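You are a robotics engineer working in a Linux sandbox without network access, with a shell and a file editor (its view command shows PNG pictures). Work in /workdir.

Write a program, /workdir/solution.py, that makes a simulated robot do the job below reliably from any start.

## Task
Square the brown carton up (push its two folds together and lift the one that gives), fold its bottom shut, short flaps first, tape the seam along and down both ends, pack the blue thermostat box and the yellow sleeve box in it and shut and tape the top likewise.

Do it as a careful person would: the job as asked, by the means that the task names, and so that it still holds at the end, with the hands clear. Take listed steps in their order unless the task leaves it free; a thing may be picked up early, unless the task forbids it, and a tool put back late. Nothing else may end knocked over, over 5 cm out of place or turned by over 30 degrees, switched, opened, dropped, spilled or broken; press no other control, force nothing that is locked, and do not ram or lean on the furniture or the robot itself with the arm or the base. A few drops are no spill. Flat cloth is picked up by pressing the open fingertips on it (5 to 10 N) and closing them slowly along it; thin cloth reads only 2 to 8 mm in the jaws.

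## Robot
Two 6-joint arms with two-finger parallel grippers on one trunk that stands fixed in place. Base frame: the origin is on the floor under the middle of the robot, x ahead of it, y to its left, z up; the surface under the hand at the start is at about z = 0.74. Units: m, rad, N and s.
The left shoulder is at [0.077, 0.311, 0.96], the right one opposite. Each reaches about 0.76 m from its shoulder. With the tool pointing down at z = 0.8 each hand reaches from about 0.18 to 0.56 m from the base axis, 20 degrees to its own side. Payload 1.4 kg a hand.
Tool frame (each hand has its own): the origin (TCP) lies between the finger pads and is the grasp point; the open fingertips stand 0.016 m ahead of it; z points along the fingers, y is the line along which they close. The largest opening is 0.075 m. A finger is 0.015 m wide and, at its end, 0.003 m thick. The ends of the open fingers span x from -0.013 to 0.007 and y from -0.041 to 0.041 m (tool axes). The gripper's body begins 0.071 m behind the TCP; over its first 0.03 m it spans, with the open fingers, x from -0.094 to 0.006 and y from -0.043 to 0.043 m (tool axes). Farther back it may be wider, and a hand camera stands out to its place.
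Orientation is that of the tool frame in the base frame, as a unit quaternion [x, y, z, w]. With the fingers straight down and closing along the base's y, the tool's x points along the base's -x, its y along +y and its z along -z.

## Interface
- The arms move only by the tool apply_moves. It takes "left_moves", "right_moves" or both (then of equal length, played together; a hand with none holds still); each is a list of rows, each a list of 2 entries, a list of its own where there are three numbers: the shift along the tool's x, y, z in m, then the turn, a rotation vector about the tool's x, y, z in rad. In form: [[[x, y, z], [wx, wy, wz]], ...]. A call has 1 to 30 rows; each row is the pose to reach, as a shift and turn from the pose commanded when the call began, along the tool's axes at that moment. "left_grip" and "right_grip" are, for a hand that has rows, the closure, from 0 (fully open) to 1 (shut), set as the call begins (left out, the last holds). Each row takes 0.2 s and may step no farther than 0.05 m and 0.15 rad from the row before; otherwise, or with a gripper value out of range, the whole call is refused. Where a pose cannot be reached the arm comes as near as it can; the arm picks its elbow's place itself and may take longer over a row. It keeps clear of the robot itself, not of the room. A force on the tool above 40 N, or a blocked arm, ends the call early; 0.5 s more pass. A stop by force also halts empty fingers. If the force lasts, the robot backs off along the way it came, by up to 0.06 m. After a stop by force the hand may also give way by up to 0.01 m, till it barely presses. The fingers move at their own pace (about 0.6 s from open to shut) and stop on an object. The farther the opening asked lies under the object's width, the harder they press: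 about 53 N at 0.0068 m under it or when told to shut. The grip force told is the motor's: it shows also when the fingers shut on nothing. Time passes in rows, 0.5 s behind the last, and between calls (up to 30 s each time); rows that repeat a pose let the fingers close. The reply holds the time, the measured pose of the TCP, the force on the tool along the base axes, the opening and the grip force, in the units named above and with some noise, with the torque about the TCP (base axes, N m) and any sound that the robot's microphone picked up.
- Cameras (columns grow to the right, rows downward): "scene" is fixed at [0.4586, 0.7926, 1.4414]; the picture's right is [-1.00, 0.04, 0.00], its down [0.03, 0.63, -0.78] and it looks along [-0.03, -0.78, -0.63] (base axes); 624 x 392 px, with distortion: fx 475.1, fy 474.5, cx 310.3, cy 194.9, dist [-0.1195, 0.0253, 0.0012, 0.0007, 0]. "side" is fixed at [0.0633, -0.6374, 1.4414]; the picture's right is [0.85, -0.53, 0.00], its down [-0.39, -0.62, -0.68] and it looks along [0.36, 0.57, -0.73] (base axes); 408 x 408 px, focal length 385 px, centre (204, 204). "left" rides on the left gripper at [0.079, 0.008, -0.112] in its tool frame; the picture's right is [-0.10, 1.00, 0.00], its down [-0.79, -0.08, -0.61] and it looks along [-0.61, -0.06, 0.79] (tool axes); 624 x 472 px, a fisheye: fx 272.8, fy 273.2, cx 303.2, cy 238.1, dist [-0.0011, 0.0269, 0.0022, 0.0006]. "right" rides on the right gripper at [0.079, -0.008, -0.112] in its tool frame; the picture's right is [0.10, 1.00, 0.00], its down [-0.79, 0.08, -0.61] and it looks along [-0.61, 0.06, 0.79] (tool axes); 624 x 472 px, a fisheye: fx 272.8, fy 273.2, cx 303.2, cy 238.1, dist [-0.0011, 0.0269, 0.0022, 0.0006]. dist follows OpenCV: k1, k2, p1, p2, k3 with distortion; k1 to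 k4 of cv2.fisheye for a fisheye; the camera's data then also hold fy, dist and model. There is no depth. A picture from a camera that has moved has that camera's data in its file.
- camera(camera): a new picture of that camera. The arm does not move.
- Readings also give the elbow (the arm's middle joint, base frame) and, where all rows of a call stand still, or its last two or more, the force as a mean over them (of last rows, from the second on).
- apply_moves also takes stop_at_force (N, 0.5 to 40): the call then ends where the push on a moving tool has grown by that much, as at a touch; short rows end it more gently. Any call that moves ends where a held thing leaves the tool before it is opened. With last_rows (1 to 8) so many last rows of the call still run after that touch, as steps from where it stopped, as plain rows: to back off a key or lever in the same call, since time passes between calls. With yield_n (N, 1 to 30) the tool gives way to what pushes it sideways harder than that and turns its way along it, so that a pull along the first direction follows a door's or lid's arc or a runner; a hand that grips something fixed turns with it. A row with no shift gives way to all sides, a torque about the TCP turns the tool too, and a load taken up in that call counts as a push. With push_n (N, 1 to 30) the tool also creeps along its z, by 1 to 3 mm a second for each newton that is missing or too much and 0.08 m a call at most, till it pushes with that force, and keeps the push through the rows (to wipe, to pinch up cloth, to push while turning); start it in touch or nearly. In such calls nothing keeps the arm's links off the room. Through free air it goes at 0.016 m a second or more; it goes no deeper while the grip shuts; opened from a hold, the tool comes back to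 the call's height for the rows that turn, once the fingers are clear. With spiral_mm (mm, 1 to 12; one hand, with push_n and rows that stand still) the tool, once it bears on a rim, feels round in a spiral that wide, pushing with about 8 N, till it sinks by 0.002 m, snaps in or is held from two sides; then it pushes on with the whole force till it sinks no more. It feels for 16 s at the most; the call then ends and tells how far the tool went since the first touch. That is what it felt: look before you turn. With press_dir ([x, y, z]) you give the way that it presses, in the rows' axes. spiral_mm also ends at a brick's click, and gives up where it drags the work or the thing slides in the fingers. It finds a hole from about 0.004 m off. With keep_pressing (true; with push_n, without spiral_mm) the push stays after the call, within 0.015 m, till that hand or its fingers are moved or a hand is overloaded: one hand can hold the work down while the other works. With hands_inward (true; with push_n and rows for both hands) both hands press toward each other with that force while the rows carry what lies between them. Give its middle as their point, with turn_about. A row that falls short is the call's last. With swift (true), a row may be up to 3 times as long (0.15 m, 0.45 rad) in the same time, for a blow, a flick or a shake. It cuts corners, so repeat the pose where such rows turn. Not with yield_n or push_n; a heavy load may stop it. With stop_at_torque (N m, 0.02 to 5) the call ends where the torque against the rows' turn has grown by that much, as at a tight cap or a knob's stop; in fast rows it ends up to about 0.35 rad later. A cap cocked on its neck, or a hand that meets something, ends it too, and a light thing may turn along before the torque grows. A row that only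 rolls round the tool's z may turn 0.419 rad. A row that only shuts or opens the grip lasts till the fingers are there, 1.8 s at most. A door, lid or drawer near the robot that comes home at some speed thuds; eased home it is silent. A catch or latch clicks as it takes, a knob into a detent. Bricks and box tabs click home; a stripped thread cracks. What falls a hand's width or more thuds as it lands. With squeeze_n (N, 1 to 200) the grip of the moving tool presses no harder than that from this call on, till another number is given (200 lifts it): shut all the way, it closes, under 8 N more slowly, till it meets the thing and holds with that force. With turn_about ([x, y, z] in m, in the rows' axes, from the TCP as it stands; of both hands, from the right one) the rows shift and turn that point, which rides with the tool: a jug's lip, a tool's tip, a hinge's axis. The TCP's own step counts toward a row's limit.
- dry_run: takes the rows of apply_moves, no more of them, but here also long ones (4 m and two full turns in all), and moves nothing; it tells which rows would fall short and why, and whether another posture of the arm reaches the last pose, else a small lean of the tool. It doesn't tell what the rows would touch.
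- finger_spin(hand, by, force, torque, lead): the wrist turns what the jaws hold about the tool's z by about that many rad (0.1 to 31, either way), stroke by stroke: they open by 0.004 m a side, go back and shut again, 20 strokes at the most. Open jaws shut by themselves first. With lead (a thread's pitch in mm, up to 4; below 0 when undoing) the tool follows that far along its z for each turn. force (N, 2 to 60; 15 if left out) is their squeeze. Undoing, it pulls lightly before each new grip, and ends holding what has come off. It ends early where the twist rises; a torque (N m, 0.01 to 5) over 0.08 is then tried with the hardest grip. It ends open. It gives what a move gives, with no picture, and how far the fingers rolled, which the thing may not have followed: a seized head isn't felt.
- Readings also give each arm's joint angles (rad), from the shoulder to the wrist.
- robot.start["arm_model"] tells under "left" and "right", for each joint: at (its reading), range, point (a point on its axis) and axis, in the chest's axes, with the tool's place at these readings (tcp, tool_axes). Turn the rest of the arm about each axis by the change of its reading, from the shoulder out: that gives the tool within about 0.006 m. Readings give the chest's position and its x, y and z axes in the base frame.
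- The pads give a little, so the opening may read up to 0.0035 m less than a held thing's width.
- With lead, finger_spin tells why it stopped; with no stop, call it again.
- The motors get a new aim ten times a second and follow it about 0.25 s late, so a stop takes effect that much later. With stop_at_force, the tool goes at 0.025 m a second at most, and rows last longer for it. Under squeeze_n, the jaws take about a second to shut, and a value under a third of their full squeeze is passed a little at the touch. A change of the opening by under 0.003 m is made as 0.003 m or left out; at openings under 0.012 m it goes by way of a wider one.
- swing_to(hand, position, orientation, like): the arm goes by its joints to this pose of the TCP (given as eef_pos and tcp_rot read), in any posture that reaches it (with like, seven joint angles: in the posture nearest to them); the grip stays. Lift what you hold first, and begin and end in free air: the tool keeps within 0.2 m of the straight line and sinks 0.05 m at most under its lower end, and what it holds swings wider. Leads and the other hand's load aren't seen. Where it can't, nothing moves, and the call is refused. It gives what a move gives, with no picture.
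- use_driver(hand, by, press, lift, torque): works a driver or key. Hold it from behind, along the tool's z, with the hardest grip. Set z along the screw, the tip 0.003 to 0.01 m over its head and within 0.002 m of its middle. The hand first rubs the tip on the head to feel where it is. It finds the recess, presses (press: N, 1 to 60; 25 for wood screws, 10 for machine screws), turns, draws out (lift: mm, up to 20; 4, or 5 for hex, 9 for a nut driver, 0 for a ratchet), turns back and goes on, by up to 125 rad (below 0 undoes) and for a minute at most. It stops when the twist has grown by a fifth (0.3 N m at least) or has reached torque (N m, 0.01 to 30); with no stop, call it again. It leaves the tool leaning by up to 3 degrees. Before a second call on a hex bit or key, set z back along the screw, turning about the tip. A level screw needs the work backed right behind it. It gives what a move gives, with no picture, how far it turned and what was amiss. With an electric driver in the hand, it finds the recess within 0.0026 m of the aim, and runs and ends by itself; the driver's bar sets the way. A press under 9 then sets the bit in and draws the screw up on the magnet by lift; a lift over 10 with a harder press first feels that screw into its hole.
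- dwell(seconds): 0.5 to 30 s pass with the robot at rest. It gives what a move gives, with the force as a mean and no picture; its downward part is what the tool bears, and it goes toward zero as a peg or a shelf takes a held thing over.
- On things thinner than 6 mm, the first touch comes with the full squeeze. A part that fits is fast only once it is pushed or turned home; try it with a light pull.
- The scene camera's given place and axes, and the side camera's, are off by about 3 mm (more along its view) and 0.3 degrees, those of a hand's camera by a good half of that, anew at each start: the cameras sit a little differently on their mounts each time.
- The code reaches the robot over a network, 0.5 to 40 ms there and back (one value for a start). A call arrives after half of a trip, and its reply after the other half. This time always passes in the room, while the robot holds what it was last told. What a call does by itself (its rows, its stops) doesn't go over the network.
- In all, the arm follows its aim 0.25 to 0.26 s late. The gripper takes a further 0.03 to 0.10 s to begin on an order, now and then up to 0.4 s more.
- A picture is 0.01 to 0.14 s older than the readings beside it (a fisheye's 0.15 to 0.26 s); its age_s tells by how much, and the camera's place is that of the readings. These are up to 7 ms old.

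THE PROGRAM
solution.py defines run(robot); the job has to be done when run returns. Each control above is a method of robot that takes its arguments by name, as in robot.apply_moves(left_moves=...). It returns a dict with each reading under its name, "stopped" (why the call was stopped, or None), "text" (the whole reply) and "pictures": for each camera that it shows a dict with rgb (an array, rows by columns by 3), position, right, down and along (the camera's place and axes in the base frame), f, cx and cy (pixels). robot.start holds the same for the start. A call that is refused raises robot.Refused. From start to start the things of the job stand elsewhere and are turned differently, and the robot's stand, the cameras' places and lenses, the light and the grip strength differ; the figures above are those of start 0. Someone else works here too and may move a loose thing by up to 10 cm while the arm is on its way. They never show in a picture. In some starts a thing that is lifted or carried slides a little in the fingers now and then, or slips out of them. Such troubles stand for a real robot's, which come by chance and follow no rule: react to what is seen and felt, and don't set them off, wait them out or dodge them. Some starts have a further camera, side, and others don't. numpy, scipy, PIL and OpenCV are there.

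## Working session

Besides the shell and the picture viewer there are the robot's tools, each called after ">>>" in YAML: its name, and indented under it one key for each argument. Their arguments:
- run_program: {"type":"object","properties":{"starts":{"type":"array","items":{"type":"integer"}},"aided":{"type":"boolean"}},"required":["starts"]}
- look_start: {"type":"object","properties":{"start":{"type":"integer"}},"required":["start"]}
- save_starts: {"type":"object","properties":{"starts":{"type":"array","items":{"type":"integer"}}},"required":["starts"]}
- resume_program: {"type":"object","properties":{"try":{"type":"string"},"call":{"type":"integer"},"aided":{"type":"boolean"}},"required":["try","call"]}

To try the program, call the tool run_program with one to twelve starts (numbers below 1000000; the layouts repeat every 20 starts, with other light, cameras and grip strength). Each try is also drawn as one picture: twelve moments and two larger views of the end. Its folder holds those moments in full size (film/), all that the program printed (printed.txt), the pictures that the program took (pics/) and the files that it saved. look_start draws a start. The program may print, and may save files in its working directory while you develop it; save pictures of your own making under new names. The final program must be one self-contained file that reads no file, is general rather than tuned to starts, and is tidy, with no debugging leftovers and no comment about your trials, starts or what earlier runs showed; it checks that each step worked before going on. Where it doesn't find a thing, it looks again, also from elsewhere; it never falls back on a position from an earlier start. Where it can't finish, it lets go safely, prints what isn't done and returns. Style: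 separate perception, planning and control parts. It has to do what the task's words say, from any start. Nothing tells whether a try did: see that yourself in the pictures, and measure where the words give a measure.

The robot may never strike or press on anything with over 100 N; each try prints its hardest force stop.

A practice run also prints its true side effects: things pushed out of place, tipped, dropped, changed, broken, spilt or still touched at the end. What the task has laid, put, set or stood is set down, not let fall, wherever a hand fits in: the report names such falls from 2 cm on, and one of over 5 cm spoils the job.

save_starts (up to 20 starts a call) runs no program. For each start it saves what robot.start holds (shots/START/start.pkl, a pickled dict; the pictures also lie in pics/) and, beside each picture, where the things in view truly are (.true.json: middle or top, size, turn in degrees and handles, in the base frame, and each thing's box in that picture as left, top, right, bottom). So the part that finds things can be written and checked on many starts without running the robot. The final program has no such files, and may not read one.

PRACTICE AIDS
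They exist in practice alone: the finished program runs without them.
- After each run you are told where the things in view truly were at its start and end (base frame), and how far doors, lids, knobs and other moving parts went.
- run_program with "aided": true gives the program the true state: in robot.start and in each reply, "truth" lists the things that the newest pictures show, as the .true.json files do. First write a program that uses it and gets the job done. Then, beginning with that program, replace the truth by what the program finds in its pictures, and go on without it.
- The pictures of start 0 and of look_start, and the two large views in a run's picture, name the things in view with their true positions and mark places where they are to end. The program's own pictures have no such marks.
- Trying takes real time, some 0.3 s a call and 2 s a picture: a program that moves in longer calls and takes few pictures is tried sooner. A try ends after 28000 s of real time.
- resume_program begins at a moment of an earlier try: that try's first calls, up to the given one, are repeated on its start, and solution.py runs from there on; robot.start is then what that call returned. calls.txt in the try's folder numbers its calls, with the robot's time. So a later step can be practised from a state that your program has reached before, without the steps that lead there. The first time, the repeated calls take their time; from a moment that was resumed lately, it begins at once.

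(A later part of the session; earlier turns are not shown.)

```bash
cd /workdir && cat src/e_ways.py
```

```text
# ---------------------------------------------------------------------------------------------
# Planning: the hands' ways for loose things
# ---------------------------------------------------------------------------------------------

def from_first(ways):
    """A plan whose stances are the first poses of the hands' ways."""
    return {hand: way[0] for hand, way in ways.items()}, ways


def possible(plan, *arguments):
    with suppress(Trouble):
        plan(*arguments)
        return True
    return False


def tip_at(point, R):
    """The tool's pose with its fingertips at a point."""
    return Pose(point - R @ FINGERTIP, R)


def pressing(point, R, force):
    return Press(tip_at(point, R), force, point)


def hover(pose, height=0.035):
    """The pose from which a grasp is reached, and by which it is left."""
    return pose.backed(0.035).raised(height)


def grasp_ease(rooms, hand, pose):
    return ease(rooms, {hand: [pose, hover(pose, 0.01)]})


def plan_taking(cell, thing, hand, plan, *arguments):
    """plan(cell, thing, hand, *arguments) gives a grasp, as the tool's pose in the thing's frame,
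    and the details of where the thing is to go."""
    grasp, details = plan(cell, thing, hand, *arguments)
    return {hand: hover(thing.base @ grasp)}, (grasp, details)


SLOTS = [(x, 0.205, yaw) for x in (0.335, 0.495) for yaw in (0, 180)]
HANDOVERS = [(x, y, yaw + turn) for x, y, yaw, turn in product(
    (0.42, 0.36, 0.48), (0.0, -0.04), (0, 30, 60, -30), (0, 180))]


def in_slot(box):
    return abs(wrap(box.yaw, 180)) < 12 and any(np.hypot(box.x - x, box.y - y) < 0.02
                                                for x, y, _ in SLOTS)


def clear_places(cell, thing, spots):
    """Those of the spots (x, y, yaw) at which a thing would lie clear of all others, as poses."""
    bulk = thing.base.inv() @ np.vstack([block.spheres()[:, :3] for block in thing.solids()])
    return [place for place in (on_table(*spot) for spot in spots) if not any(
        block.distance(place @ bulk).min() < 0.03 for block in cell.obstacles(thing.name))]


def plan_move(cell, thing, hand, spots):
    """A grasp and a place, at one of the spots, with which this hand can move a thing."""
    rooms = cell.rooms(thing.name, opening=OPEN)
    clear = clear_places(cell, thing, sorted(spots, key=lambda spot: abs(spot[0] - thing.x) > 0.09))

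    def ratings(grasp):
        return [min(grasp_ease(rooms, hand, place @ grasp), 0.015) for place in clear]

    def rate(grasp):
        rating = grasp_ease(rooms, hand, thing.base @ grasp)
        return min(rating, max(ratings(grasp), default=-1)) if rating > 0 else rating

    grasp = choose(thing.grasps(), rate, f"move the {thing.name}", 0.015, 0.006)
    return grasp, clear[np.argmax(ratings(grasp))]


def plan_laying_flat(cell, thing, hand):
    """A grasp, and the poses that tip a thing over a long edge."""
    rooms = cell.rooms(thing.name, opening=OPEN)

    def way(grasp, y):
        edge = Pose(Y * y)
        poses = [thing.base @ edge @ Pose(0.002 * Z, rx(-np.sign(y) * angle)) @ edge.inv() @ grasp
                 for angle in (0, 16, 32, 48)]
        return poses + [poses[-1].backed(0.05)]

    options = ((grasp, way(grasp, y)) for grasp in thing.grasps() for y in thing.tipping_edges())
    return choose(options, lambda o: ease(rooms, {hand: o[1]}), f"tip the {thing.name}", 0.012, 0)


def raking_way(block, out, dip):
    """A fingertip's poses that hook behind a block and draw it in."""
    R = frame(cos(dip) * out - sin(dip) * Z, -out)
    edge = np.min(block.half / (np.abs(out @ block.pose.R) + 1e-9))
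    stages = ((0, 0.07), (0.03, 0.06), (0.03, 0.02), (-0.06, 0.02), (-0.055, 0.07))
    return [tip_at([*block.pose.p[:2], TABLE + z] + out * (edge + beyond), R)
            for beyond, z in stages]


def dragging_way(block, out, arm, dip, side):
    """The same with the fingertip pressed on its top, which the outstretched arm reaches sooner."""
    top = block.pose @ (Z * block.half)
    ahead = unit((top - arm.base) * [1, 1, 0])
    R = frame(cos(dip) * ahead - sin(dip) * Z, side * np.cross(Z, ahead))
    end = top - 0.08 * out
    return [tip_at(top + 0.04 * Z, R), tip_at(top, R), pressing(top, R, -6 * Z),
            pressing(end, R, -6 * Z - 3 * out), tip_at(end, R), tip_at(end + 0.04 * Z, R)]


def plan_raking(cell, thing):
    rooms, blocks = cell.rooms(thing.name), thing.solids()
    x, y, _ = blocks[-1].pose.p
    out = unit([x - 0.25, y - np.clip(y + 0.15, -0.4, 0), 0])
    options = [{hand: raking_way(blocks[-1], out, dip)}
               for dip, hand in product((65, 55, 48, 42), HANDS)]
    options += [{hand: dragging_way(blocks[0], out, rooms[hand].arm, dip, side)}
                for dip, hand, side in product((55, 47, 40, 33), HANDS, (1, -1))]
    return from_first(choose(options, lambda o: ease(rooms, o), f"reach the {thing.name}", 0.012))


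# ---------------------------------------------------------------------------------------------
# Planning: squaring the carton up, moving it and turning it over
# ---------------------------------------------------------------------------------------------

def drawn_back(cell, carton, gap=0.015):
    """The carton, as much nearer to the robot as it needs to be to keep off the leaflet."""
    if "leaflet" not in cell.things:
        return carton
    corners = cell.things["leaflet"].board.inv() @ carton.hull().corners()
    return carton.but(x=carton.x - max(0, (corners[:, 0].max() + gap) / cos(28)))


def flat_place(cell):
    """Where the flat carton is opened: well away from the robot, with room at its right fold."""
    rooms = cell.rooms(*cell.things)
    places = [drawn_back(cell, FLAT.but(x=0.42, y=-0.145, yaw=yaw)) for yaw in (-15, -8, 0)]
    return choose(sorted(places, key=lambda carton: 0.001 * carton.yaw - carton.x),
                  lambda carton: ease(rooms, {"right": [Folds(carton).right(0, out=0.025)]}),
                  "open the carton", 0, -1)


def sliding_way(carton, goal, hand, azimuth, dip, x):
    R = frame(heading(azimuth, dip), -X)
    spots = [carton.base.toward(goal.base, share) @ [x, 0.13 * SIDE[hand], 0.009]
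             for share in np.linspace(0, 1, 5)]
    drag = 2.5 * unit(spots[-1] - spots[0])
    return ([tip_at(spots[0] + 0.05 * Z, R), tip_at(spots[0], R), pressing(spots[0], R, -7 * Z)]
            + [pressing(spot, R, drag - 7 * Z) for spot in spots[1:]]
            + [tip_at(spots[-1], R), tip_at(spots[-1] + 0.06 * Z, R)])


def plan_sliding(cell, carton, goal):
    rooms, what = cell.rooms("carton"), "slide the carton"
    styles = [*product((-60, -80), (60, 50, 40), (0, -0.03, 0.03, 0.07)),
              *product((-100, -115), (70,), (0, -0.03, 0.03))]
    left = choose((sliding_way(carton, goal, "left", *style) for style in styles),
                  lambda way: ease(rooms, {"left": way[1:]}), what, 0.025)
    right = choose((sliding_way(carton, goal, "right", *style)
                    for style in product((30, 90, 140), (75, 60), (0, 0.03, 0.06))),
                   lambda way: ease(rooms, {"left": left[1:], "right": way[1:]}), what, 0.022)
    return from_first({"left": left, "right": right})


class Folds:
    """The poses in which the edges of the fingertips bear right on the lying carton's two folds.
    Only there does a squeeze open it. 'lag' is how much higher each hand feels the table."""

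    def __init__(self, carton):
        self.front = carton.base @ Pose(Y * (WIDTH * cos(carton.wall) + LENGTH) / 2)
        self.lag = dict.fromkeys(HANDS, 0.0)

    def edge(self, hand, spot, force):
        R = self.front.R @ frame(heading(-80, 37) if hand == "left" else heading(85, 45), -X)
        tip = self.front.raised(self.lag[hand]) @ spot - 0.003 * R[:, 1] * np.sign(R[2, 1])
        return pressing(tip, R, self.front.R @ force)

    @staticmethod
    def chord(wall):
        return np.array([0, -LENGTH - WIDTH * cos(wall), CARD + WIDTH * sin(wall)])

    def left(self, push=0.0, out=0.0, down=0.0):
        return self.edge("left", [0, out, 0.0048], [0, -push, -down])

    def right(self, wall, push=0.0, out=0.0):
        chord = self.chord(wall)
        return self.edge("right", chord - out * Y, -push * unit(chord))

    def squeezing(self, walls, push):
        return {"left": [self.left(0.8 * push, down=3)],
                "right": [self.right(wall, push) for wall in walls]}

    def astride(self, wall, push=0.0, out=0.0):
        """The right hand's half-open jaws astride the raised fold, with a tip on either wall."""
        dip, opening = max(45, wall / 2), OPEN * (1 - AJAR)
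        R, depth = self.front.R @ frame(heading(85, dip), -X), opening * cos(dip)
        inward = depth / np.tan(max(wall, dip) * DEG) + opening * sin(dip) / 2
        tips = self.front @ (self.chord(wall) + [0, inward - out, (CARD - depth) / 2])
        return pressing(tips, R, push * R[:, 2])

    def outside(self, wall, pose):
        """How far a pose of the right hand is outside the fold of a carton that is open so far."""
        return (pose.p - self.right(wall).p) @ self.front.R @ unit(self.chord(wall))


def plan_opening(_cell, carton):
    folds = Folds(carton)
    return {"left": folds.left(out=0.025).raised(0.04),
            "right": folds.right(carton.wall, out=0.025).raised(0.035)}, folds


def plan_creasing_walls(_cell, carton):
    folds = Folds(carton)
    return {"left": folds.left(out=0.025).raised(0.02),
            "right": folds.astride(carton.wall, out=0.06).raised(0.02)}, folds


STANDING_PLACES = [Carton(x=0.345, y=-0.08, yaw=9), Carton(x=0.345, y=-0.1, yaw=6)]
EDGE_GRIPS = [Pose([0, along, 0.06], rx(skew) @ frame(-Z, side * Y))
              for skew, along, side in product((30, 15, 0, 45), (0.035, 0), (-1, 1))]


def tipping(carton, goal, first_bend, grip):
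    """The right hand's poses that take the lying carton by its upper flap and stand it up. That
    flap keeps part of its first bend, so the hand turns ahead by as much. The flap that the carton
    tips over must not drag on the table, or it is bent."""
    edge = np.array([-WIDTH * sin(carton.wall) / 2 - CARD, 0, -HEIGHT / 2 - FLAP])
    hinge, kept, poses = carton.pose.inv() @ carton.hinge("far"), first_bend - 19, []
    for angle, bend, lift in ((0, first_bend, 0), (20, kept + 2, 0), (45, kept, 0.012),
                              (60, min(kept, 30), 0.012), (75, kept / 3, 0.007), (90, -3, 0.003)):
        share = min(angle / 60, 1)
        R = rz(carton.yaw + share * (goal.yaw - carton.yaw)) @ ry(angle - 90)
        foot = (1 - share) * (carton.pose @ edge) + share * (goal.pose @ edge) + lift * Z
        poses.append(Pose(foot - R @ edge, R) @ hinge @ Pose(R=ry(bend)) @ grip)
    low = poses[0].raised(0.012 - 0.06 * sin(first_bend))
    return [low.shifted(-0.04 * carton.base.R[:, 0]), low] + poses


def plan_standing_up(cell, carton):
    wide, shut = cell.rooms("carton", opening=OPEN), cell.rooms("carton")
    goals = [place.sheared(carton.wall, "far") for place in STANDING_PLACES]
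    goal, way = choose(
        ((goal, tipping(carton, goal, bend, grip))
         for goal, bend, grip in product(goals, (32, 45, 55), EDGE_GRIPS)),
        lambda o: min(ease(wide, {"right": o[1][:3]}), ease(shut, {"right": o[1][3:]})),
        "stand the carton up", 0.022)
    return {"right": way[0]}, (goal, way)


def plan_drawing_in(cell, carton):
    rooms = cell.rooms("carton", opening=OPEN)
    goal = carton.at(STANDING_PLACES[0].sheared(carton.wall, "far").base)
    first, last = (c.flap("far", carton.far) for c in (carton, goal))
    grips = [Pose(grip.p, ry(-lean) @ grip.R) for lean in (0, 12) for grip in EDGE_GRIPS]
    way = choose(([(first @ grip).backed(0.05), first @ grip, last @ grip] for grip in grips),
                 lambda w: ease(rooms, {"right": w}), "take the far flap", 0.015, -0.005)
    return {"right": way[0]}, (goal, way)


def truing_way(carton, goal, style):
    """The left fingertip's poses that push the near wall along until the walls are at the goal."""
    def push(wall, out=0.0):
        point = carton.sheared(wall, "far").walls()["left"][1] @ [0.005 + out, 0.05, 0.03]
        return tip_at(point, carton.base.R @ frame(heading(*style), -X))

    return [push(carton.wall, 0.035)] + [push(wall) for wall in np.linspace(carton.wall, goal, 6)]


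def plan_truing(cell, carton):
    if carton.lying:
        raise Trouble("the carton has not stood up")
    rooms, held = cell.rooms("carton"), [cell.body.pose("right")] * 7
    style = choose(product((-80, -65, -50), (35, 25, 45)),
                   lambda s: ease(rooms, {"left": truing_way(carton, 110, s), "right": held}),
                   "square the carton")
    return {"left": truing_way(carton, 90, style)[0]}, style


PACKING_PLACE = {"x": 0.365, "y": -0.005, "yaw": 20.0}


def between_tips(hand, pivot, yaw, pitch, force=0.0, out=0.0):
    """A fingertip on the carton's end wall, on the line along the seam through a pivot."""
    outward = rz(yaw) @ Y * SIDE[hand]
    R = rz(yaw) @ ry(-pitch) @ frame([0, -SIDE[hand], -1], -X)
    return pressing(pivot + outward * (LENGTH / 2 + 0.004 + out), R, -force * outward)


def squeezing_way(hand, stages):
    """A hand's poses that squeeze the carton, take it through stages (pivot, yaw, pitch) and let
    it go."""
    way = [between_tips(hand, *stages[0], 0, out) for out in (0.035, 0.005)]
    for a, b in zip(stages, stages[1:]):
        way += [between_tips(hand, *[u + share * (v - u) for u, v in zip(a, b)], 7)
                for share in (0, 0.33, 0.67)]
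    return way + [between_tips(hand, *stages[-1], force, out)
                  for force, out in ((7, 0), (0, 0.003), (0, 0.035))]


def plan_squeezing(cell, options):
    """Each hand picks its own from these lists of stages."""
    rooms = cell.rooms("carton")
    return from_first({hand: choose((squeezing_way(hand, stages) for stages in options),
                                    lambda way: ease(rooms, {hand: way}),
                                    "take the carton between them", 0.012) for hand in HANDS})


def plan_rolling(cell, carton, goal, landed, spot, goal_spot):
    """Takes the carton by a spot on the near side of its end walls, and rolls it a quarter turn
    away from the robot; its weight swings it the way that the hands turn. Then it is slid from
    where it has landed to its goal."""
    first, down, last = carton.pose @ spot, landed.pose @ goal_spot, goal.pose @ goal_spot
    corners = (carton.hull().corners() - first) @ carton.base.R
    radius = np.hypot(corners[:, 0].max(), corners[:, 2].min())
    ready = np.array([np.clip(first[0], 0.365, 0.39), down[1], first[2]])
    high = np.array([down[0] - 0.42 * radius, down[1], TABLE + radius + 0.01])
    return plan_squeezing(cell, [
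        [(first, carton.yaw, pitch), (ready, 0, 52 - spared), (high, 0, 20), (high, 0, spared - 12),
         ((high + down) / 2 + 0.005 * Z, 0, spared - 12), (down, 0, spared - 12),
         (last, goal.yaw, 5)]
        for spared in (0, 4, 8) for pitch in (52 - spared, 38, 24, 10)])


def plan_shifting(cell, carton, goal):
    return plan_squeezing(cell, [[(c.pose @ [0, 0, 0.015], c.yaw, pitch) for c in (carton, goal)]
                                 for pitch in (10, 24, -5, 38, 52)])


# ---------------------------------------------------------------------------------------------
# Planning: flaps
# ---------------------------------------------------------------------------------------------

LONG_FLAP = {"left": "near", "right": "far"}
BENT, CREASED = 25.0, 44.0
BAR_REACH = 0.056
BAR_TIP, BAR_HEEL = np.array([-0.004, 0, 0.016]), np.array([-0.09, 0, -0.052])


def creasing_ways(carton, pitch):
    """Both hands' poses that bend the short flaps in and let them up again. The fingers' sloping
    sides meet the flaps' edges and so press the carton down, which keeps it from shearing."""
    def on_flap(hand, bend):
        lean = np.interp(bend, (0, 30, 95), (-5, 5, 25))
        out = np.interp(bend, (0, 25), (0.009, 0.005))
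        flap = carton.flap(hand, bend)
        R = carton.rim.R @ ry(-pitch) @ rx(-SIDE[hand] * lean) @ DOWN
        return pressing(flap @ [out, 0, 0.06], R, -flap.R[:, 0] * 3 * max(bend, 0) / 90)

    bends = (-22, -5, 10, 25, 40, 55, 70, 85, 98, 70, 45, 25)
    return {hand: [on_flap(hand, bend) for bend in bends] for hand in HANDS}


def plan_creasing(cell, carton):
    rooms, options = cell.rooms("carton"), (creasing_ways(carton, pitch) for pitch in (18, 25, 32))
    return from_first(choose(options, lambda o: ease(rooms, o), "crease the short flaps"))


def spreading_ways(carton, lean, along):
    """Both hands' poses that bend the long flaps outward, the one against the other."""
    def way(hand):
        R = carton.rim.R @ rz(-90 * SIDE[hand]) @ ry(-lean) @ DOWN
        name = LONG_FLAP[hand]
        flap, spread = (carton.flap(name, bend) for bend in (max(getattr(carton, name), 0), -16))
        inside = tip_at(flap @ [-0.028, -along, 0.055], R)
        push = pressing(spread @ [-0.005, -along, 0.055], R, 3 * spread.R[:, 0])
        return [inside.raised(0.06), inside, push, push, push, inside, inside.raised(0.06)]

    return {hand: way(hand) for hand in HANDS}


def plan_spreading(cell, carton):
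    rooms = cell.rooms("carton")
    options = (spreading_ways(carton, lean, along) for along in (0, 0.02) for lean in (15, 30, 45))
    return from_first(choose(options, lambda o: ease(rooms, o), "spread the long flaps", 0.012))


def short_flap_ways(carton, azimuth):
    """The poses in which the right fingers' sloping edge, like a bar, comes down on the edge of the
    right flap, while the left fingertip tucks the left flap under it. Neither may slide on the
    card, which would drag the carton along."""
    rim = carton.rim

    def tip(bend):
        flap = carton.flap("left", bend)
        point = flap @ [0.005, 0, 0.05] - 0.03 * rim.R[:, 0]
        return pressing(point, rim.R @ ry(-9) @ rx(-40) @ DOWN, -flap.R[:, 0] * 2.5 * bend / 90)

    def bar(bend, force):
        R = rim.R @ frame(heading(azimuth, 53), Z)
        edge = carton.flap("right", bend) @ [CARD / 2, 0, FLAP]
        pose = Pose(edge + rim.R @ [0.017, BAR_REACH + LENGTH / 2 - FLAP, 0] - R @ BAR_TIP, R)
        return Press(pose, -force * Z, pose @ ((BAR_TIP + BAR_HEEL) / 2))

    stages = np.arange(9)
    left = [tip(bend) for bend in np.interp(stages, (0, 4), (carton.left, 84))]
    right = [bar(carton.right + share * (90 - carton.right), 6 * share ** 2)
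             for share in np.interp(stages, (2, 8), (0, 1))]
    return {"left": [tip(carton.left - 25), *left, left[-1].raised(0.015), left[-1].backed(0.08)],
            "right": [right[0].raised(0.025), *right, right[-1], right[-1]]}


def plan_short_flaps(cell, carton):
    rooms, what = cell.rooms("carton"), "fold the short flaps"
    options = (short_flap_ways(carton, azimuth) for azimuth in (90, 96, 85))
    return from_first(choose(options, lambda o: ease(rooms, o), what, 0.015, -0.02))


def flap_grip(carton, hand, bend, pitch, lead=0, back=0.0):
    """The pose in which a hand holds its long flap by the end. With a lead, the hand is rolled
    ahead of the flap."""
    R = ry(-lead) @ frame([0, cos(pitch), -sin(pitch)], -SIDE[hand] * Z)
    return (carton.flap(LONG_FLAP[hand], bend) @ Pose([0, -0.092, 0.054], R)).backed(back)


def long_flap_way(carton, hand, pitch, lead):
    """Poses that take a long flap, crease it and bring it back to about where it will rest."""
    bend = getattr(carton, LONG_FLAP[hand])
    way = [flap_grip(carton, hand, bend, pitch, max(lead - bend, 0), back) for back in (0.05, 0)]
    return way + [flap_grip(carton, hand, max(further, bend), pitch)
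                  for further in (25, 38, 52, 66, 82, 62, CREASED)]


def plan_long_flap(cell, carton, hand):
    bar = carton.rim.inv() @ cell.body.pose("right") @ BAR_TIP
    if "right" in cell.engaged and abs(bar[1] - BAR_REACH) > 0.02:
        raise Trouble("the short flaps are not both held down")
    wide, shut = cell.rooms("carton", opening=OPEN), cell.rooms("carton")
    pitches = (20, 15, 25, 10, 30, 5) if hand == "left" else (30, 35, 25, 40, 20, 45)
    way, pitch = choose(
        ((long_flap_way(carton, hand, pitch, lead), pitch)
         for pitch, lead in product(pitches, (0, 15, 22))),
        lambda o: min(ease(wide, {hand: o[0][:2]}), ease(shut, {hand: o[0][2:]})),
        f"fold the {LONG_FLAP[hand]} flap", 0.018)
    return {hand: way[0]}, (way, pitch)


# ---------------------------------------------------------------------------------------------
# Planning: the tape gun and the tape
# ---------------------------------------------------------------------------------------------

# The gun is moved with the camera toward its handle's end, and used with it toward the nose.
MOVING_GRASPS = [Gun().grasp(dip) for dip in (62, 52, 42)]
WORKING_GRASP = Gun().grasp(76, camera=1, depth=0.005)
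HANDLE_END = -0.125
GUN_SPOTS = list(product((0.42, 0.38), (-0.6, -0.55), (20, 45, -20)))
TURNING_SPOTS = [(0.385, -0.5, 14), (0.39, -0.56, -90)]
STOPOVERS = list(product((0.38,), (-0.55,), (-90, 90, -120, 120)))


def gun_ease(cell, places, grasps, hand="right"):
    rooms = cell.rooms("tape gun", opening=OPEN)
    return min(grasp_ease(rooms, hand, place @ grasp) for place, grasp in product(places, grasps))


def plan_gun_move(cell, gun, hand, place):
    return choose(MOVING_GRASPS, lambda grasp: gun_ease(cell, [gun.base, place], [grasp], hand),
                  "move the tape gun", 0.01, -0.03), place


def plan_using_gun(_cell, gun, _hand):
    return WORKING_GRASP, gun.base


def plan_turning_over(cell, gun, hand):
    """A grasp, and the poses that lift the gun, roll it by half a turn and lower it again."""
    def way(grasp, roll):
        up = [gun.base @ grasp.shifted([x, 0, z])
              for x, z in ((0, 0), (0, 0.1), (0.005, 0.18), (0.06, 0.235), (0.06, 0.26))]
        half_turn = [up[-1] @ Pose(R=rz(roll * share)) for share in (0.25, 0.5, 0.75)]
        return up + half_turn + [pose @ Pose(R=rz(roll)) for pose in up[::-1]]

    rooms = cell.rooms("tape gun", opening=OPEN)
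    grasps = [gun.grasp(62, camera, HANDLE_END, 0) for camera in (-1, 1)]
    options = [(grasp, way(grasp, roll)) for grasp in grasps for roll in (180, -180)]
    return choose(options, lambda o: ease(rooms, {hand: o[1]}), "turn the tape gun over")


def out_of_the_way(place):
    """Whether the gun leaves room there for a hand beside the flat carton."""
    return (place @ ROLL)[1] < -0.545


def ready_place(cell, gun):
    """The nearest place where the hand can take the gun the way that it is used."""
    spots = product(np.arange(0.36, 0.5, 0.03), np.arange(-0.64, -0.5, 0.03), (35, 45, 55))
    spots = sorted(spots, key=lambda s: np.hypot(s[0] - gun.x, s[1] - gun.y) + 0.001 * s[2])
    places = filter(out_of_the_way, clear_places(cell, gun, spots))
    grasps = [MOVING_GRASPS[0], WORKING_GRASP]
    return choose(places, lambda place: gun_ease(cell, [place], grasps), "turn the tape gun")


def home_place(cell):
    """Where the gun was found or, if that is at the end of the reach, a little nearer."""
    home = cell.homes["tape gun"]
    nearer = (home @ Pose(R=rz(-10))).shifted([-0.016, 0.016, 0])
    for share, wanted in ((0, 0.005), (0.5, 0.005), (1, -0.018)):
        if gun_ease(cell, [home.toward(nearer, share)], MOVING_GRASPS[:1]) > wanted:
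            return home.toward(nearer, share)
    return home.toward(nearer, 1.5)


# The roller's path, as (along the seam, above the rim, lean of the gun, push along, push down).
END, TOP, DEPTH = LENGTH / 2 + CARD + 0.012, CARD / 2 + 0.012, 0.05
WAITING = (-END - 0.04, 0.02, 10, 0, 0)
ONTO_FIRST_END = [(-END - 0.025, -DEPTH, 10, 0, 0), (-END, -DEPTH, 10, 0, 0),
                  (-END, -DEPTH, 10, 5, 0)]
UP_FIRST_END = [(-END, -0.005, 10, 5, 0)]
FIRST_HALF = [(-END, 0.01, 10, 3, 0), (-0.113, 0.024, 10, 2, 0), (-0.097, 0.024, 10, 0, 0),
              (-0.092, TOP, 10, 1, 4), (-0.04, TOP, 0, 1, 4), (0, TOP, -5, 1, 4)]
SECOND_HALF = [(0.04, TOP, 15, 0, 4), (0.095, TOP, 49, 0, 4), (0.105, TOP, 49, 0, 3),
               (0.117, TOP, 49, 0, 0), (END + 0.005, 0.006, 49, 0, 0),
               (END + 0.003, -0.013, 49, 0, 0), (END, -0.014, 49, -5, 0), (END, -DEPTH, 49, -5, 0)]
CUTTING = [(END, -DEPTH, 31, -4, 0)]
LEAVING = [(END + 0.02, -0.04, 27, 0, 0), (END + 0.025, 0, 12, 0, 0), (END + 0.02, 0.04, 3, 0, 0)]
NOSE_DOWN = np.array([[0, 0, -1.0], [0, -1, 0], [-1, 0, 0]])


def roller_way(carton, held, path):
    """The right hand's poses that take the roller of the gun it holds along a path."""
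    rim, way = carton.rim, []
    for y, z, lean, along, down in path:
        R, roller = rim.R @ rx(-lean) @ NOSE_DOWN, rim @ [-0.003, y, z]
        pose = Pose(roller - R @ ROLLER, R) @ held.base.inv()
        way.append(Press(pose, rim.R @ [0, along, -down], roller))
    return way


def holding(carton, azimuth, height, force=0.0):
    """The left fingers' sloping edge across the seam, ahead of the roller."""
    R, point = carton.rim.R @ frame(heading(azimuth, 56), Z), carton.rim @ [0, 0.06, height]
    return Press(Pose(point - R @ (BAR_TIP + BAR_HEEL) / 2, R), -force * Z, point)


def keeping(carton, azimuth, height, force=0.0):
    """The left fingertip on the far flap, beside the roller's path."""
    R = carton.rim.R @ frame(heading(azimuth, 47), Z)
    return pressing(carton.rim @ [0.056, 0.072, height], R, -force * Z)


def taping_styles(cell, carton):
    """How easy it is to tape a carton, and the best styles of holding and of keeping it."""
    held = Gun(origin=Pose()).at(WORKING_GRASP.inv())
    rooms = {"left": cell.room("left", ["carton"], 0.0, alone=True),
             "right": cell.room("right", ["carton"], 0.022, held, alone=True)}
    first = roller_way(carton, held, [WAITING, ONTO_FIRST_END[0], FIRST_HALF[-2]])
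    last = roller_way(carton, held, [*SECOND_HALF[:2], SECOND_HALF[4], SECOND_HALF[-1], *LEAVING])
    hold = max((ease(rooms, {"right": first, "left": [holding(carton, style, height)
                                                      for height in (0.075, 0, 0)]}), style)
               for style in range(-163, -145, 3))
    keep = max((ease(rooms, {"right": last, "left": [keeping(carton, style, 0)]}), style)
               for style in range(-154, -133, 4))
    return min(hold[0], keep[0]), hold[1], keep[1]


def taping_place(cell, pitch):
    carton = cell.things["carton"].but(near=CREASED, far=CREASED)
    rooms = cell.rooms("carton")

    def there(spot):
        return drawn_back(cell, carton.at(on_table(*spot)), 0.01)

    def rate(spot):
        leaving = [flap_grip(there(spot), "left", CREASED, pitch, back=back) for back in (0, 0.06)]
        return min(taping_styles(cell, there(spot))[0], ease(rooms, {"left": leaving}))

    spots = product((0.395, 0.41), (-0.1, -0.08, -0.12, -0.14), (39, 42, 36, 33, 30))
    return there(choose(spots, rate, "tape the carton", 0.019, -0.012)).base


def plan_holding(cell, carton):
    _, hold, keep = taping_styles(cell, carton)
    log('styles', _, hold, keep) #dev
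    return {"left": holding(carton, hold, 0.085)}, (hold, keep)


# ---------------------------------------------------------------------------------------------
# Planning: packing
# ---------------------------------------------------------------------------------------------

def floor(cell):
    """The height of what the next box is set on."""
    return 2 * CARD + len(cell.packed) * BOX_SIZE[2]


def way_in(carton, height, across=0.0):
    """The left hand's poses down into the carton. It is as long as the carton, so it goes in
    upright and along the seam."""
    return [carton.base @ Pose([across, -0.003, z], rz(-90) @ ry(-tilt) @ DOWN)
            for z, tilt in ((0.24, 14), (0.16, 5), (0.11, 0), (height, 0))]


def plan_going_in(_cell, carton):
    return from_first({"left": way_in(carton, 0.04)})


def plan_packing(cell, box, hand):
    """The plain grasp, which has to be free also when the carton stands ready beside the box."""
    rooms = cell.rooms(box.name, opening=OPEN)
    rooms[hand].blocks += drawn_back(cell, cell.things["carton"].but(**PACKING_PLACE)).solids()
    return choose(box.grasps((0,), (0,)), lambda grasp: ease(rooms, {hand: [box.base @ grasp]}),
                  f"take the {box.name}", least=0), None
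```

```bash
cd /workdir && cat src/f_control.py src/g_steps.py
```

```text
# ---------------------------------------------------------------------------------------------
# Control
# ---------------------------------------------------------------------------------------------

class Stopped(Trouble):
    """A move ended early."""


class Body:
    """Both arms. Poses that go in and out are true ones; 'aims' are what the robot is told, which
    allow for the arms' errors and for how far their soft joints yield to loads."""

    def __init__(self, robot):
        self.robot, self.arms = robot, dict(IDEAL)
        self._read(robot.start)
        self.aims = dict(self.readings)
        self.closure = {hand: 1 - self.opening[hand] / OPEN for hand in HANDS}
        self.carried, self.loads = ({hand: [] for hand in HANDS} for _ in range(2))
        self.adrift, self.heard = set(), ""

    def _read(self, reply):
        self.readings = {hand: Pose(reply[hand + "_eef_pos"],
                                    Rotation.from_quat(reply[hand + "_tcp_rot"]).as_matrix())
                         for hand in HANDS}
        self.q = {hand: np.delete(reply[hand + "_joint angles"], 2) for hand in HANDS}
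        self.opening = {hand: reply[hand + "_gripper_width"] for hand in HANDS}

    def pose(self, hand):
        return self.arms[hand].tool(self.q[hand])

    def lag(self, hand):
        """Distance and angle by which a hand is held back from its aim."""
        return self.aims[hand].apart(self.readings[hand])

    def spheres(self, hand):
        return self.arms[hand].spheres(self.q[hand], hand_spheres(self.opening[hand]))

    def aim(self, hand, pose):
        arm = self.arms[hand]
        q = arm.reach(pose)
        weights = [(weight * Z, pose @ point) for weight, point in self.carried[hand]]
        q = (q + arm.torques(q, pose.loads) * (1 / MOTOR_STIFFNESS + arm.give)
             + arm.torques(q, weights) * (1 / CARRYING_STIFFNESS + arm.give))
        return IDEAL[hand].tool(np.clip(q, JOINT_LOW + 0.005, JOINT_HIGH - 0.005))

    def move(self, step=0.03, turn=7.0, rest=0, grip=None, warily=False, **ways):
        """Moves one hand or both, in step with each other, through the poses given under their
        names; each row is at most 'step' and 'turn' long. 'rest' rows let the arms settle."""
        self.loads.update({hand: way[-1].loads for hand, way in ways.items()})
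        ways = {hand: [self.aim(hand, pose) for pose in way] for hand, way in ways.items()}
        options = {"stop_at_force": 25} if warily else {}
        for _ in range(4):
            ways = self._play(self._rows(ways, step, turn, rest), grip, **options)
            if not any(ways.values()):
                return
        raise Stopped("a move stops again and again")

    def _rows(self, ways, step, turn, rest):
        rows, last = {hand: [] for hand in ways}, {hand: self.aims[hand] for hand in ways}
        for k in range(max(map(len, ways.values()))):
            goals = {hand: way[min(k, len(way) - 1)] for hand, way in ways.items()}
            lengths = np.array([last[hand].apart(goals[hand]) for hand in ways]) / [step, turn]
            shares = np.linspace(0, 1, int(lengths.max()) + 2)[1:]
            for hand in ways:
                rows[hand] += [last[hand].toward(goals[hand], share) for share in shares]
            last = goals
        return {hand: rows[hand] + [last[hand]] * rest for hand in ways}

    def grip(self, hands, closure, squeeze=200, rows=4):
        """Sets the closure, from 0 (open) to 1 (shut), with the hands held still."""
        self._play({hand: [self.aims[hand]] * rows for hand in hands}, closure, squeeze_n=squeeze)

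    def relax(self, hand):
        """Stops a hand from straining against what it holds."""
        self.move(rest=1, **{hand: [self.pose(hand)]})

    def _play(self, rows, closure, **options):
        """Returns the rows that are left after a stop that does no harm."""
        for first in range(0, len(next(iter(rows.values()))), 30):
            order = dict(options)
            for hand, poses in rows.items():
                steps = [self.aims[hand].inv() @ pose for pose in poses[first:first + 30]]
                order[hand + "_moves"] = [[s.p.tolist(), to_rotvec(s.R).tolist()] for s in steps]
                if closure is not None:
                    order[hand + "_grip"] = self.closure[hand] = float(closure)
            try:
                reply = self.robot.apply_moves(**order)
            except self.robot.Refused as refusal:
                raise Trouble(f"a move was refused: {refusal}") from refusal
            self._read(reply)
            self.heard += "".join(line for line in reply["text"].splitlines() if "heard" in line)
            self.aims.update({hand: poses[:first + 30][-1] for hand, poses in rows.items()})
            log_move(self, rows, reply) #dev
            if reply["stopped"] or "out of reach" in reply["text"]:
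                self.aims.update({hand: self.readings[hand] for hand in rows})
                self.adrift.update(rows)
                return self._after_stop(reply, {hand: rows[hand][first:] for hand in rows})
        return {}

    def _after_stop(self, reply, rows):
        """It does no harm if a row falls just short, or if something that merely touched open
        jaws leaves them."""
        brushed = re.search(r"row (\d+) \((\w+) hand\): the held", reply["stopped"] or "")
        short = re.search(r"row (\d+).*short by ([\d.]+) m and ([\d.]+) rad", reply["text"])
        if brushed and self.closure[brushed[2]] < 1:
            return {hand: poses[int(brushed[1]) - 1:] for hand, poses in rows.items()}
        if short and not reply["stopped"] and float(short[2]) < 0.012 and float(short[3]) < 0.15:
            done = int(short[1])
            if all(poses[done - 1].near(poses[-1], 0.001, 0.1) for poses in rows.values()):
                return {}
            return {hand: poses[done:] for hand, poses in rows.items()}
        raise Stopped(f"a move stopped: {reply['stopped'] or 'out of reach'}")

    def follow(self, hand, knots, grip=None, rest=3):
        """Runs through a joint-space route in free air."""
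        count = int(np.abs(np.diff(knots, axis=0)).max(axis=1).sum() / 0.1) + 2
        way = [self.arms[hand].tool(q) for q in sample_routes(knots[None], count)[0][1:]]
        self.move(step=0.045, turn=8.3, rest=rest, grip=grip, **{hand: way})
        if hand in self.adrift and not self.carried[hand]:
            self.aims[hand] = self.readings[hand]
            self.adrift.discard(hand)


UNKNOWN = Block(Pose([0.55, -0.2, TABLE]), [0.8, 1.4, 0.12])
RESTS = {hand: Pose([0.27, 0.47 * SIDE[hand], 1.0], rz(35 * SIDE[hand]) @ DOWN) for hand in HANDS}


class Cell:
    """The robot and what it knows of the table: moves that keep clear, looks that keep track."""

    def __init__(self, robot):
        self.body = Body(robot)
        self.eyes = Eyes(robot, self.body)
        self.things, self.alternatives, self.unknown = {}, [], [UNKNOWN]
        self.held, self.taken_from, self.homes = dict.fromkeys(HANDS), {}, {}
        self.engaged, self.lost, self.packed, self.flaps_jammed = set(), {}, [], False

    # Moving

    def obstacles(self, *ignored):
        return [block for name, thing in self.things.items() if name not in ignored
                for block in thing.solids()]

    def room(self, hand, ignored=(), opening=None, held=None, alone=False):
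        body, held = self.body, held or self.held[hand]
        spheres = [hand_spheres(body.opening[hand] if opening is None else opening)]
        if held:
            spheres += [block.spheres() for block in held.but(origin=Pose()).solids()]
        other = None if alone else (self.room(OTHER[hand], alone=True), body.q[OTHER[hand]])
        blocks = self.unknown + self.obstacles(*ignored)
        return Room(body.arms[hand], np.vstack(spheres), blocks, other)

    def rooms(self, *ignored, opening=0.0):
        """For planning: each arm's room without the other arm."""
        return {hand: self.room(hand, ignored, opening, alone=True) for hand in HANDS}

    def barred(self, hand, q):
        """Whether the other arm is in the way of these joint angles."""
        room = self.room(hand)
        return room.gap_to(q, *room.other) < WANTED_GAP

    def travel(self, hand, goal, grip=None):
        """Takes a hand to a pose, or to joint angles, by a clear way."""
        body = self.body
        q = body.arms[hand].reach(goal) if isinstance(goal, Pose) else goal
        if self.barred(hand, q):
            self.rest(OTHER[hand])
        room = self.room(hand, opening=None if grip is None else OPEN * (1 - grip))
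        body.follow(hand, find_route(room, body.q[hand], q), grip)

    def take_up(self, stances, grip):
        """Takes the hands to their poses, first the one whose way is free."""
        arms = self.body.arms
        for hand in sorted(stances, key=lambda h: self.barred(h, arms[h].joints(stances[h]))):
            self.travel(hand, stances[hand], grip)

    def rest(self, *hands):
        for hand in hands:
            if self.free(hand) and self.body.pose(hand).apart(RESTS[hand])[0] > 0.02:
                q = self.body.arms[hand].joints(RESTS[hand])
                self.body.follow(hand, find_route(self.room(hand), self.body.q[hand], q))

    def free(self, hand):
        return not self.held[hand] and hand not in self.engaged

    def go_to_view(self, hand, target, towards, **limits):
        """Takes the hand's camera near a place, to where it has the target in view."""
        q, places = viewpoints(self.room(hand), self.eyes.mounts[hand], np.array(target), **limits)
        cost = (np.linalg.norm(places - towards, axis=1)
                + 0.03 * np.linalg.norm(q - self.body.q[hand], axis=1))
        self.travel(hand, q[np.argmin(cost)])

    # Looking

    def view(self, hand, target, towards, **limits):
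        self.go_to_view(hand, target, towards, **limits)
        return self.eyes.take(hand)

    def screen(self, pictures, name):
        """Tells the pictures what may hide the named thing."""
        blocks = self.obstacles(name)
        for hand, held in self.held.items():
            if held:
                blocks += held.but(origin=self.body.pose(hand)).solids()
        for picture in pictures:
            picture.screens = [block.grown(0.006) for block in blocks]

    def measure(self, guesses, pictures, distance=0.14, turn=40):
        """Fits the best of some guesses at a thing, from where they are or else from wherever they
        are found near there. Returns nothing unless the pictures show it well."""
        self.screen(pictures, guesses[0].name)
        fits = [Fit(guess, guess.doubts, pictures) for guess in guesses]
        if max(fit.quality for fit in fits) < 0.8:
            fits += [Fit(search(guess, pictures, distance, turn)[0], guess.doubts, pictures)
                     for guess in guesses]
        fit = max(fits, key=lambda f: f.match.sum() * f.quality)
        log_fit(fit) #dev
        vague = max(fit.errors["x"], fit.errors["y"], 0.002 * fit.errors["yaw"]) > 0.006
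        return None if vague or fit.quality < 0.55 else fit.thing

    def expect(self, carton, *others):
        """Notes what the carton is about to become. The next look also tries what it was."""
        self.alternatives = [self.things["carton"], *others]
        self.things["carton"] = carton

    def look(self, name, hands=HANDS):
        """Brings a thing up to date. If need be, the hands go where they see it better."""
        guesses = [self.things[name]] + [t for t in self.alternatives if t.name == name]
        found = self.measure(guesses, self.eyes.take("scene", *hands))
        self.things[name] = found or self.seek(guesses, hands)
        self.alternatives = [t for t in self.alternatives if t.name != name]
        return self.things[name]

    def seek(self, guesses, hands=HANDS, distance=0.14, turn=40):
        """Looks for a thing from several sides until it is found."""
        middle = np.mean([block.pose.p for block in guesses[0].blocks()], axis=0)
        pictures = []
        for round_, azimuth in enumerate((100, 160, 60)):
            for hand in list(filter(self.free, hands)) or filter(self.free, HANDS):
                place = middle + 0.3 * heading(SIDE[hand] * azimuth, -50)
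                with suppress(Trouble):
                    pictures += self.view(hand, middle, place, far=0.5)
            found = self.measure(guesses, pictures + self.eyes.take(*self.eyes.fixed),
                                 distance * (1 + round_), min(turn * (1 + round_ / 2), 180))
            if found:
                return found
            hands = HANDS
        raise Trouble(f"the {guesses[0].name} is not to be seen")

    def approach(self, name, plan, *arguments, grip=1, eyes=None):
        """Takes the hands near a thing and looks at it from there, over again until it is where it
        was expected. plan(cell, thing, *arguments) gives the hands' stances and the details of what
        they are to do. Returns the thing and these details."""
        stances, details = plan(self, self.things[name], *arguments)
        for _ in range(4):
            expected = self.things[name]
            self.take_up(stances, grip)
            thing = self.look(name, eyes or tuple(stances))
            stances, details = plan(self, thing, *arguments)
            if thing.moved_from(expected) < 0.02:
                self.take_up({hand: stance for hand, stance in stances.items()
                              if not self.body.pose(hand).near(stance, 0.03, 16)}, grip)
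                return thing, details
        raise Trouble(f"the {name} does not stay in its place")


# ---------------------------------------------------------------------------------------------
# Steps: getting ready
# ---------------------------------------------------------------------------------------------

def survey(cell):
    """Finds the carton and the leaflet from the fixed cameras, with the arms aside if need be."""
    for attempt in range(3):
        pictures = cell.eyes.take(*cell.eyes.fixed, *HANDS[:2 * attempt])
        carton, scores = search(FLAT, pictures, turn=60)
        if scores.max() > 0.7:
            break
        if attempt == 0:
            cell.rest(*HANDS)
        else:
            cell.travel("right", Pose([0.3, -0.3, 1.05], ry(-25) @ DOWN))
    else:
        raise Trouble("the carton is not to be seen")
    cell.things["carton"] = carton
    find_leaflet(cell, pictures)


def find_leaflet(cell, pictures):
    cell.screen(pictures, "leaflet")
    leaflet, scores = search(Leaflet(), pictures, turn=45)
    if scores.max() > 0.55:
        cell.things["leaflet"] = leaflet
        log("leaflet", leaflet.x, leaflet.y, leaflet.yaw, scores) #dev


def calibrate(cell):
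    """Learns how each arm truly stands, by looking at the flat carton in several postures."""
    body, eyes, doubts = cell.body, cell.eyes, Thing.doubts
    for hand in ("right", "left"):
        cell.rest(OTHER[hand])
        pictures = eyes.take(*eyes.fixed)
        carton = cell.measure([cell.things["carton"]], pictures)
        if hand == "right" or (carton and carton.moved_from(cell.things["carton"]) > 0.015):
            cell.things["carton"], doubts = carton or cell.things["carton"], Thing.doubts
        carton = cell.things["carton"]
        postures, _ = viewpoints(cell.room(hand), eyes.mounts[hand], carton.pose.p,
                                 far=0.45 if hand == "left" else 0.36, steepness=32)
        for q in spread_out(postures, body.q[hand], 5):
            cell.travel(hand, q)
            pictures += eyes.take(hand)
            pictures[-1].doubt = (0.0012, 0.2)
        pictures += eyes.take("scene")
        cell.screen(pictures, "carton")
        fit = Calibration(hand, carton, doubts, pictures)
        log_fit(fit); log("cal", hand, fit.arm.offsets / DEG, (fit.arm.base - IDEAL[hand].base) * 1e3, fit.arm.mount_error * [1e3, 1e3, 1e3, 1, 1, 1]) #dev
        if fit.quality < 0.7 or (fit.match < 0.4 * fit.seen - 5).any():
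            raise Trouble("the pictures of the carton do not agree")
        body.arms[hand], cell.things["carton"] = fit.arm, fit.thing
        doubts = {"x": 0.0005, "y": 0.0005, "yaw": 0.15}


def find_things(cell):
    """Finds the boxes and the tape gun. The calibrated cameras look where the fixed ones point."""
    cell.rest("right")
    left_half, right_half = on_table(0.46, 0.05, 0), on_table(0.44, -0.6, 0)
    pictures = cell.view("left", left_half.p, [0.33, 0.15, 1.1], near=0.33, far=0.45)
    pictures += cell.view("right", right_half.p, [0.33, -0.55, 1.05], near=0.3, far=0.42)
    pictures += cell.eyes.take(*cell.eyes.fixed)
    find_leaflet(cell, pictures)
    wanted = [(Box(name=name, colour=colour).at(left_half), 90) for name, colour in BOXES.items()]
    for thing, turn in wanted + [(Gun().at(right_half), 180)]:
        cell.screen(pictures, thing.name)
        thing = search(thing, pictures, turn=turn)[0]
        hand = "left" if thing.y > -0.2 else "right"
        cell.things[thing.name] = (cell.measure([thing], pictures)
                                   or cell.seek([thing], (hand,), 0.4, turn))
    cell.unknown = []


# ---------------------------------------------------------------------------------------------
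# Steps: taking, putting and moving loose things
# ---------------------------------------------------------------------------------------------

def close_on(cell, hand, name, grasp):
    """Shuts the hand on a thing, at this pose in the thing's frame. Returns whether it has it."""
    body, thing = cell.body, cell.things[name]
    body.grip([hand], 1, thing.squeeze, rows=7)
    if abs(body.opening[hand] - thing.thickness) > 0.006:
        body.grip([hand], 0.1)
        return False
    held = cell.held[hand] = cell.things.pop(name).but(origin=Pose(), tumbled=False).at(grasp.inv())
    body.carried[hand] = [(held.weight, held.base @ held.centre)]
    cell.taken_from[hand] = thing.base
    cell.homes.setdefault(name, thing.base)
    return True


def take(cell, hand, name, plan, *arguments):
    """Grasps a box or the gun as the plan says. Returns the plan's details."""
    thing, (grasp, details) = cell.approach(name, plan_taking, hand, plan, *arguments, grip=0)
    pose = thing.base @ grasp
    cell.body.move(step=0.018, rest=2, warily=True, **{hand: [hover(pose, 0.005), pose]})
    if not close_on(cell, hand, name, grasp):
        cell.body.move(rest=2, **{hand: [hover(pose, 0.005), hover(pose)]})
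        cell.alternatives += thing.fallen()
        raise Trouble(f"the {name} is not between the fingers")
    return details


def lift(cell, hand, height):
    pose = cell.taken_from[hand].raised(height) @ cell.held[hand].base.inv()
    cell.body.move(step=0.012, rest=1, **{hand: [pose]})


def holds(cell, hand):
    return abs(cell.body.opening[hand] - cell.held[hand].thickness) < 0.01


def feel_and_look(cell, hand):
    """Checks that the hand still holds its thing, and measures how it sits in the fingers.
    Returns whether that is about as it was taken."""
    held, (picture,) = cell.held[hand], cell.eyes.take(hand)
    if not holds(cell, hand):
        raise Trouble(f"the {held.name} has slipped out of the fingers")
    tool = cell.body.arms[hand].tool(picture.joints)
    picture.doubt = (0.001, 0.15)
    fit = Fit(held.but(origin=tool), held.play, [picture], (40, 24, 12, 6, 4))
    log_fit(fit) #dev
    steady = fit.quality > 0.68 and abs(fit.thing.pitch - held.pitch) < 13
    if steady:
        cell.held[hand] = fit.thing.but(origin=Pose())
    return steady


def held_steady(cell, hand):
    """The thing in the hand. One that has slid far has to be put down and taken anew."""
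    if not feel_and_look(cell, hand):
        raise Trouble(f"the {cell.held[hand].name} has slid in the fingers")
    return cell.held[hand]


def let_go(cell, hand, closure=0.0):
    """Opens the hand; its thing is then taken to lie under it."""
    body, held = cell.body, cell.held[hand]
    thing = held.but(origin=Thing.origin).at(body.pose(hand) @ held.base)
    cell.things[held.name] = thing.but(z=0.0, pitch=0.0, roll=0.0)
    cell.held[hand], body.carried[hand] = None, []
    body.grip([hand], closure)
    return cell.things[held.name]


def set_down(cell, hand, place):
    """Lowers the thing in the hand from just above a place, and lets go."""
    body = cell.body
    feel_and_look(cell, hand)
    pose = place @ cell.held[hand].base.inv()
    body.move(step=0.008, rest=2, **{hand: [pose.raised(0.012), pose]})
    body.carried[hand] = []
    body.move(step=0.006, **{hand: [pose]})
    name = let_go(cell, hand).name
    body.move(step=0.02, rest=2, **{hand: [hover(pose, 0.005), hover(pose)]})
    cell.look(name, (hand,))


def put(cell, hand, place):
    cell.travel(hand, place.raised(0.035) @ cell.held[hand].base.inv())
    set_down(cell, hand, place)


def move_thing(cell, hand, name, spots):
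    place = take(cell, hand, name, plan_move, spots)
    lift(cell, hand, 0.035)
    put(cell, hand, place)


def lay_flat(cell, hand, name):
    way = take(cell, hand, name, plan_laying_flat)
    cell.body.move(step=0.008, turn=4, rest=2, **{hand: way[:-1]})
    cell.alternatives += let_go(cell, hand).fallen()
    cell.body.move(step=0.008, rest=2, **{hand: [way[-1], way[-1].raised(0.03)]})
    cell.look(name, (hand,))


def rake(cell, name):
    """Draws a thing that is too far away to be grasped nearer, with a fingertip."""
    thing, ways = cell.approach(name, plan_raking)
    cell.homes.setdefault(name, thing.base)
    cell.body.move(step=0.012, rest=2, **ways)
    cell.look(name, tuple(ways))


def advance(cell, things, *goals):
    """Does the best that can be done to bring one of the things nearer to where it is wanted. Each
    goal is a hand with the spots where it may put a thing."""
    for (hand, spots), thing in product(goals, things):
        if thing.on_side and possible(plan_laying_flat, cell, thing, hand):
            return lay_flat(cell, hand, thing.name)
        if not thing.on_side and possible(plan_move, cell, thing, hand, spots):
            return move_thing(cell, hand, thing.name, spots)
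    return rake(cell, max(things, key=lambda thing: thing.x).name)


def clear_the_table(cell):
    """Lines the boxes up on the left, out of the way. The right hand passes on a far one."""
    for _ in range(8):
        boxes = [cell.things[name] for name in BOXES if name in cell.things]
        waiting = sorted((box for box in boxes if not in_slot(box)), key=lambda box: -box.y)
        if not waiting:
            return
        advance(cell, waiting, ("left", SLOTS), ("right", HANDOVERS))
        cell.rest("right")
    raise Trouble("the boxes do not stay where they are put")
```

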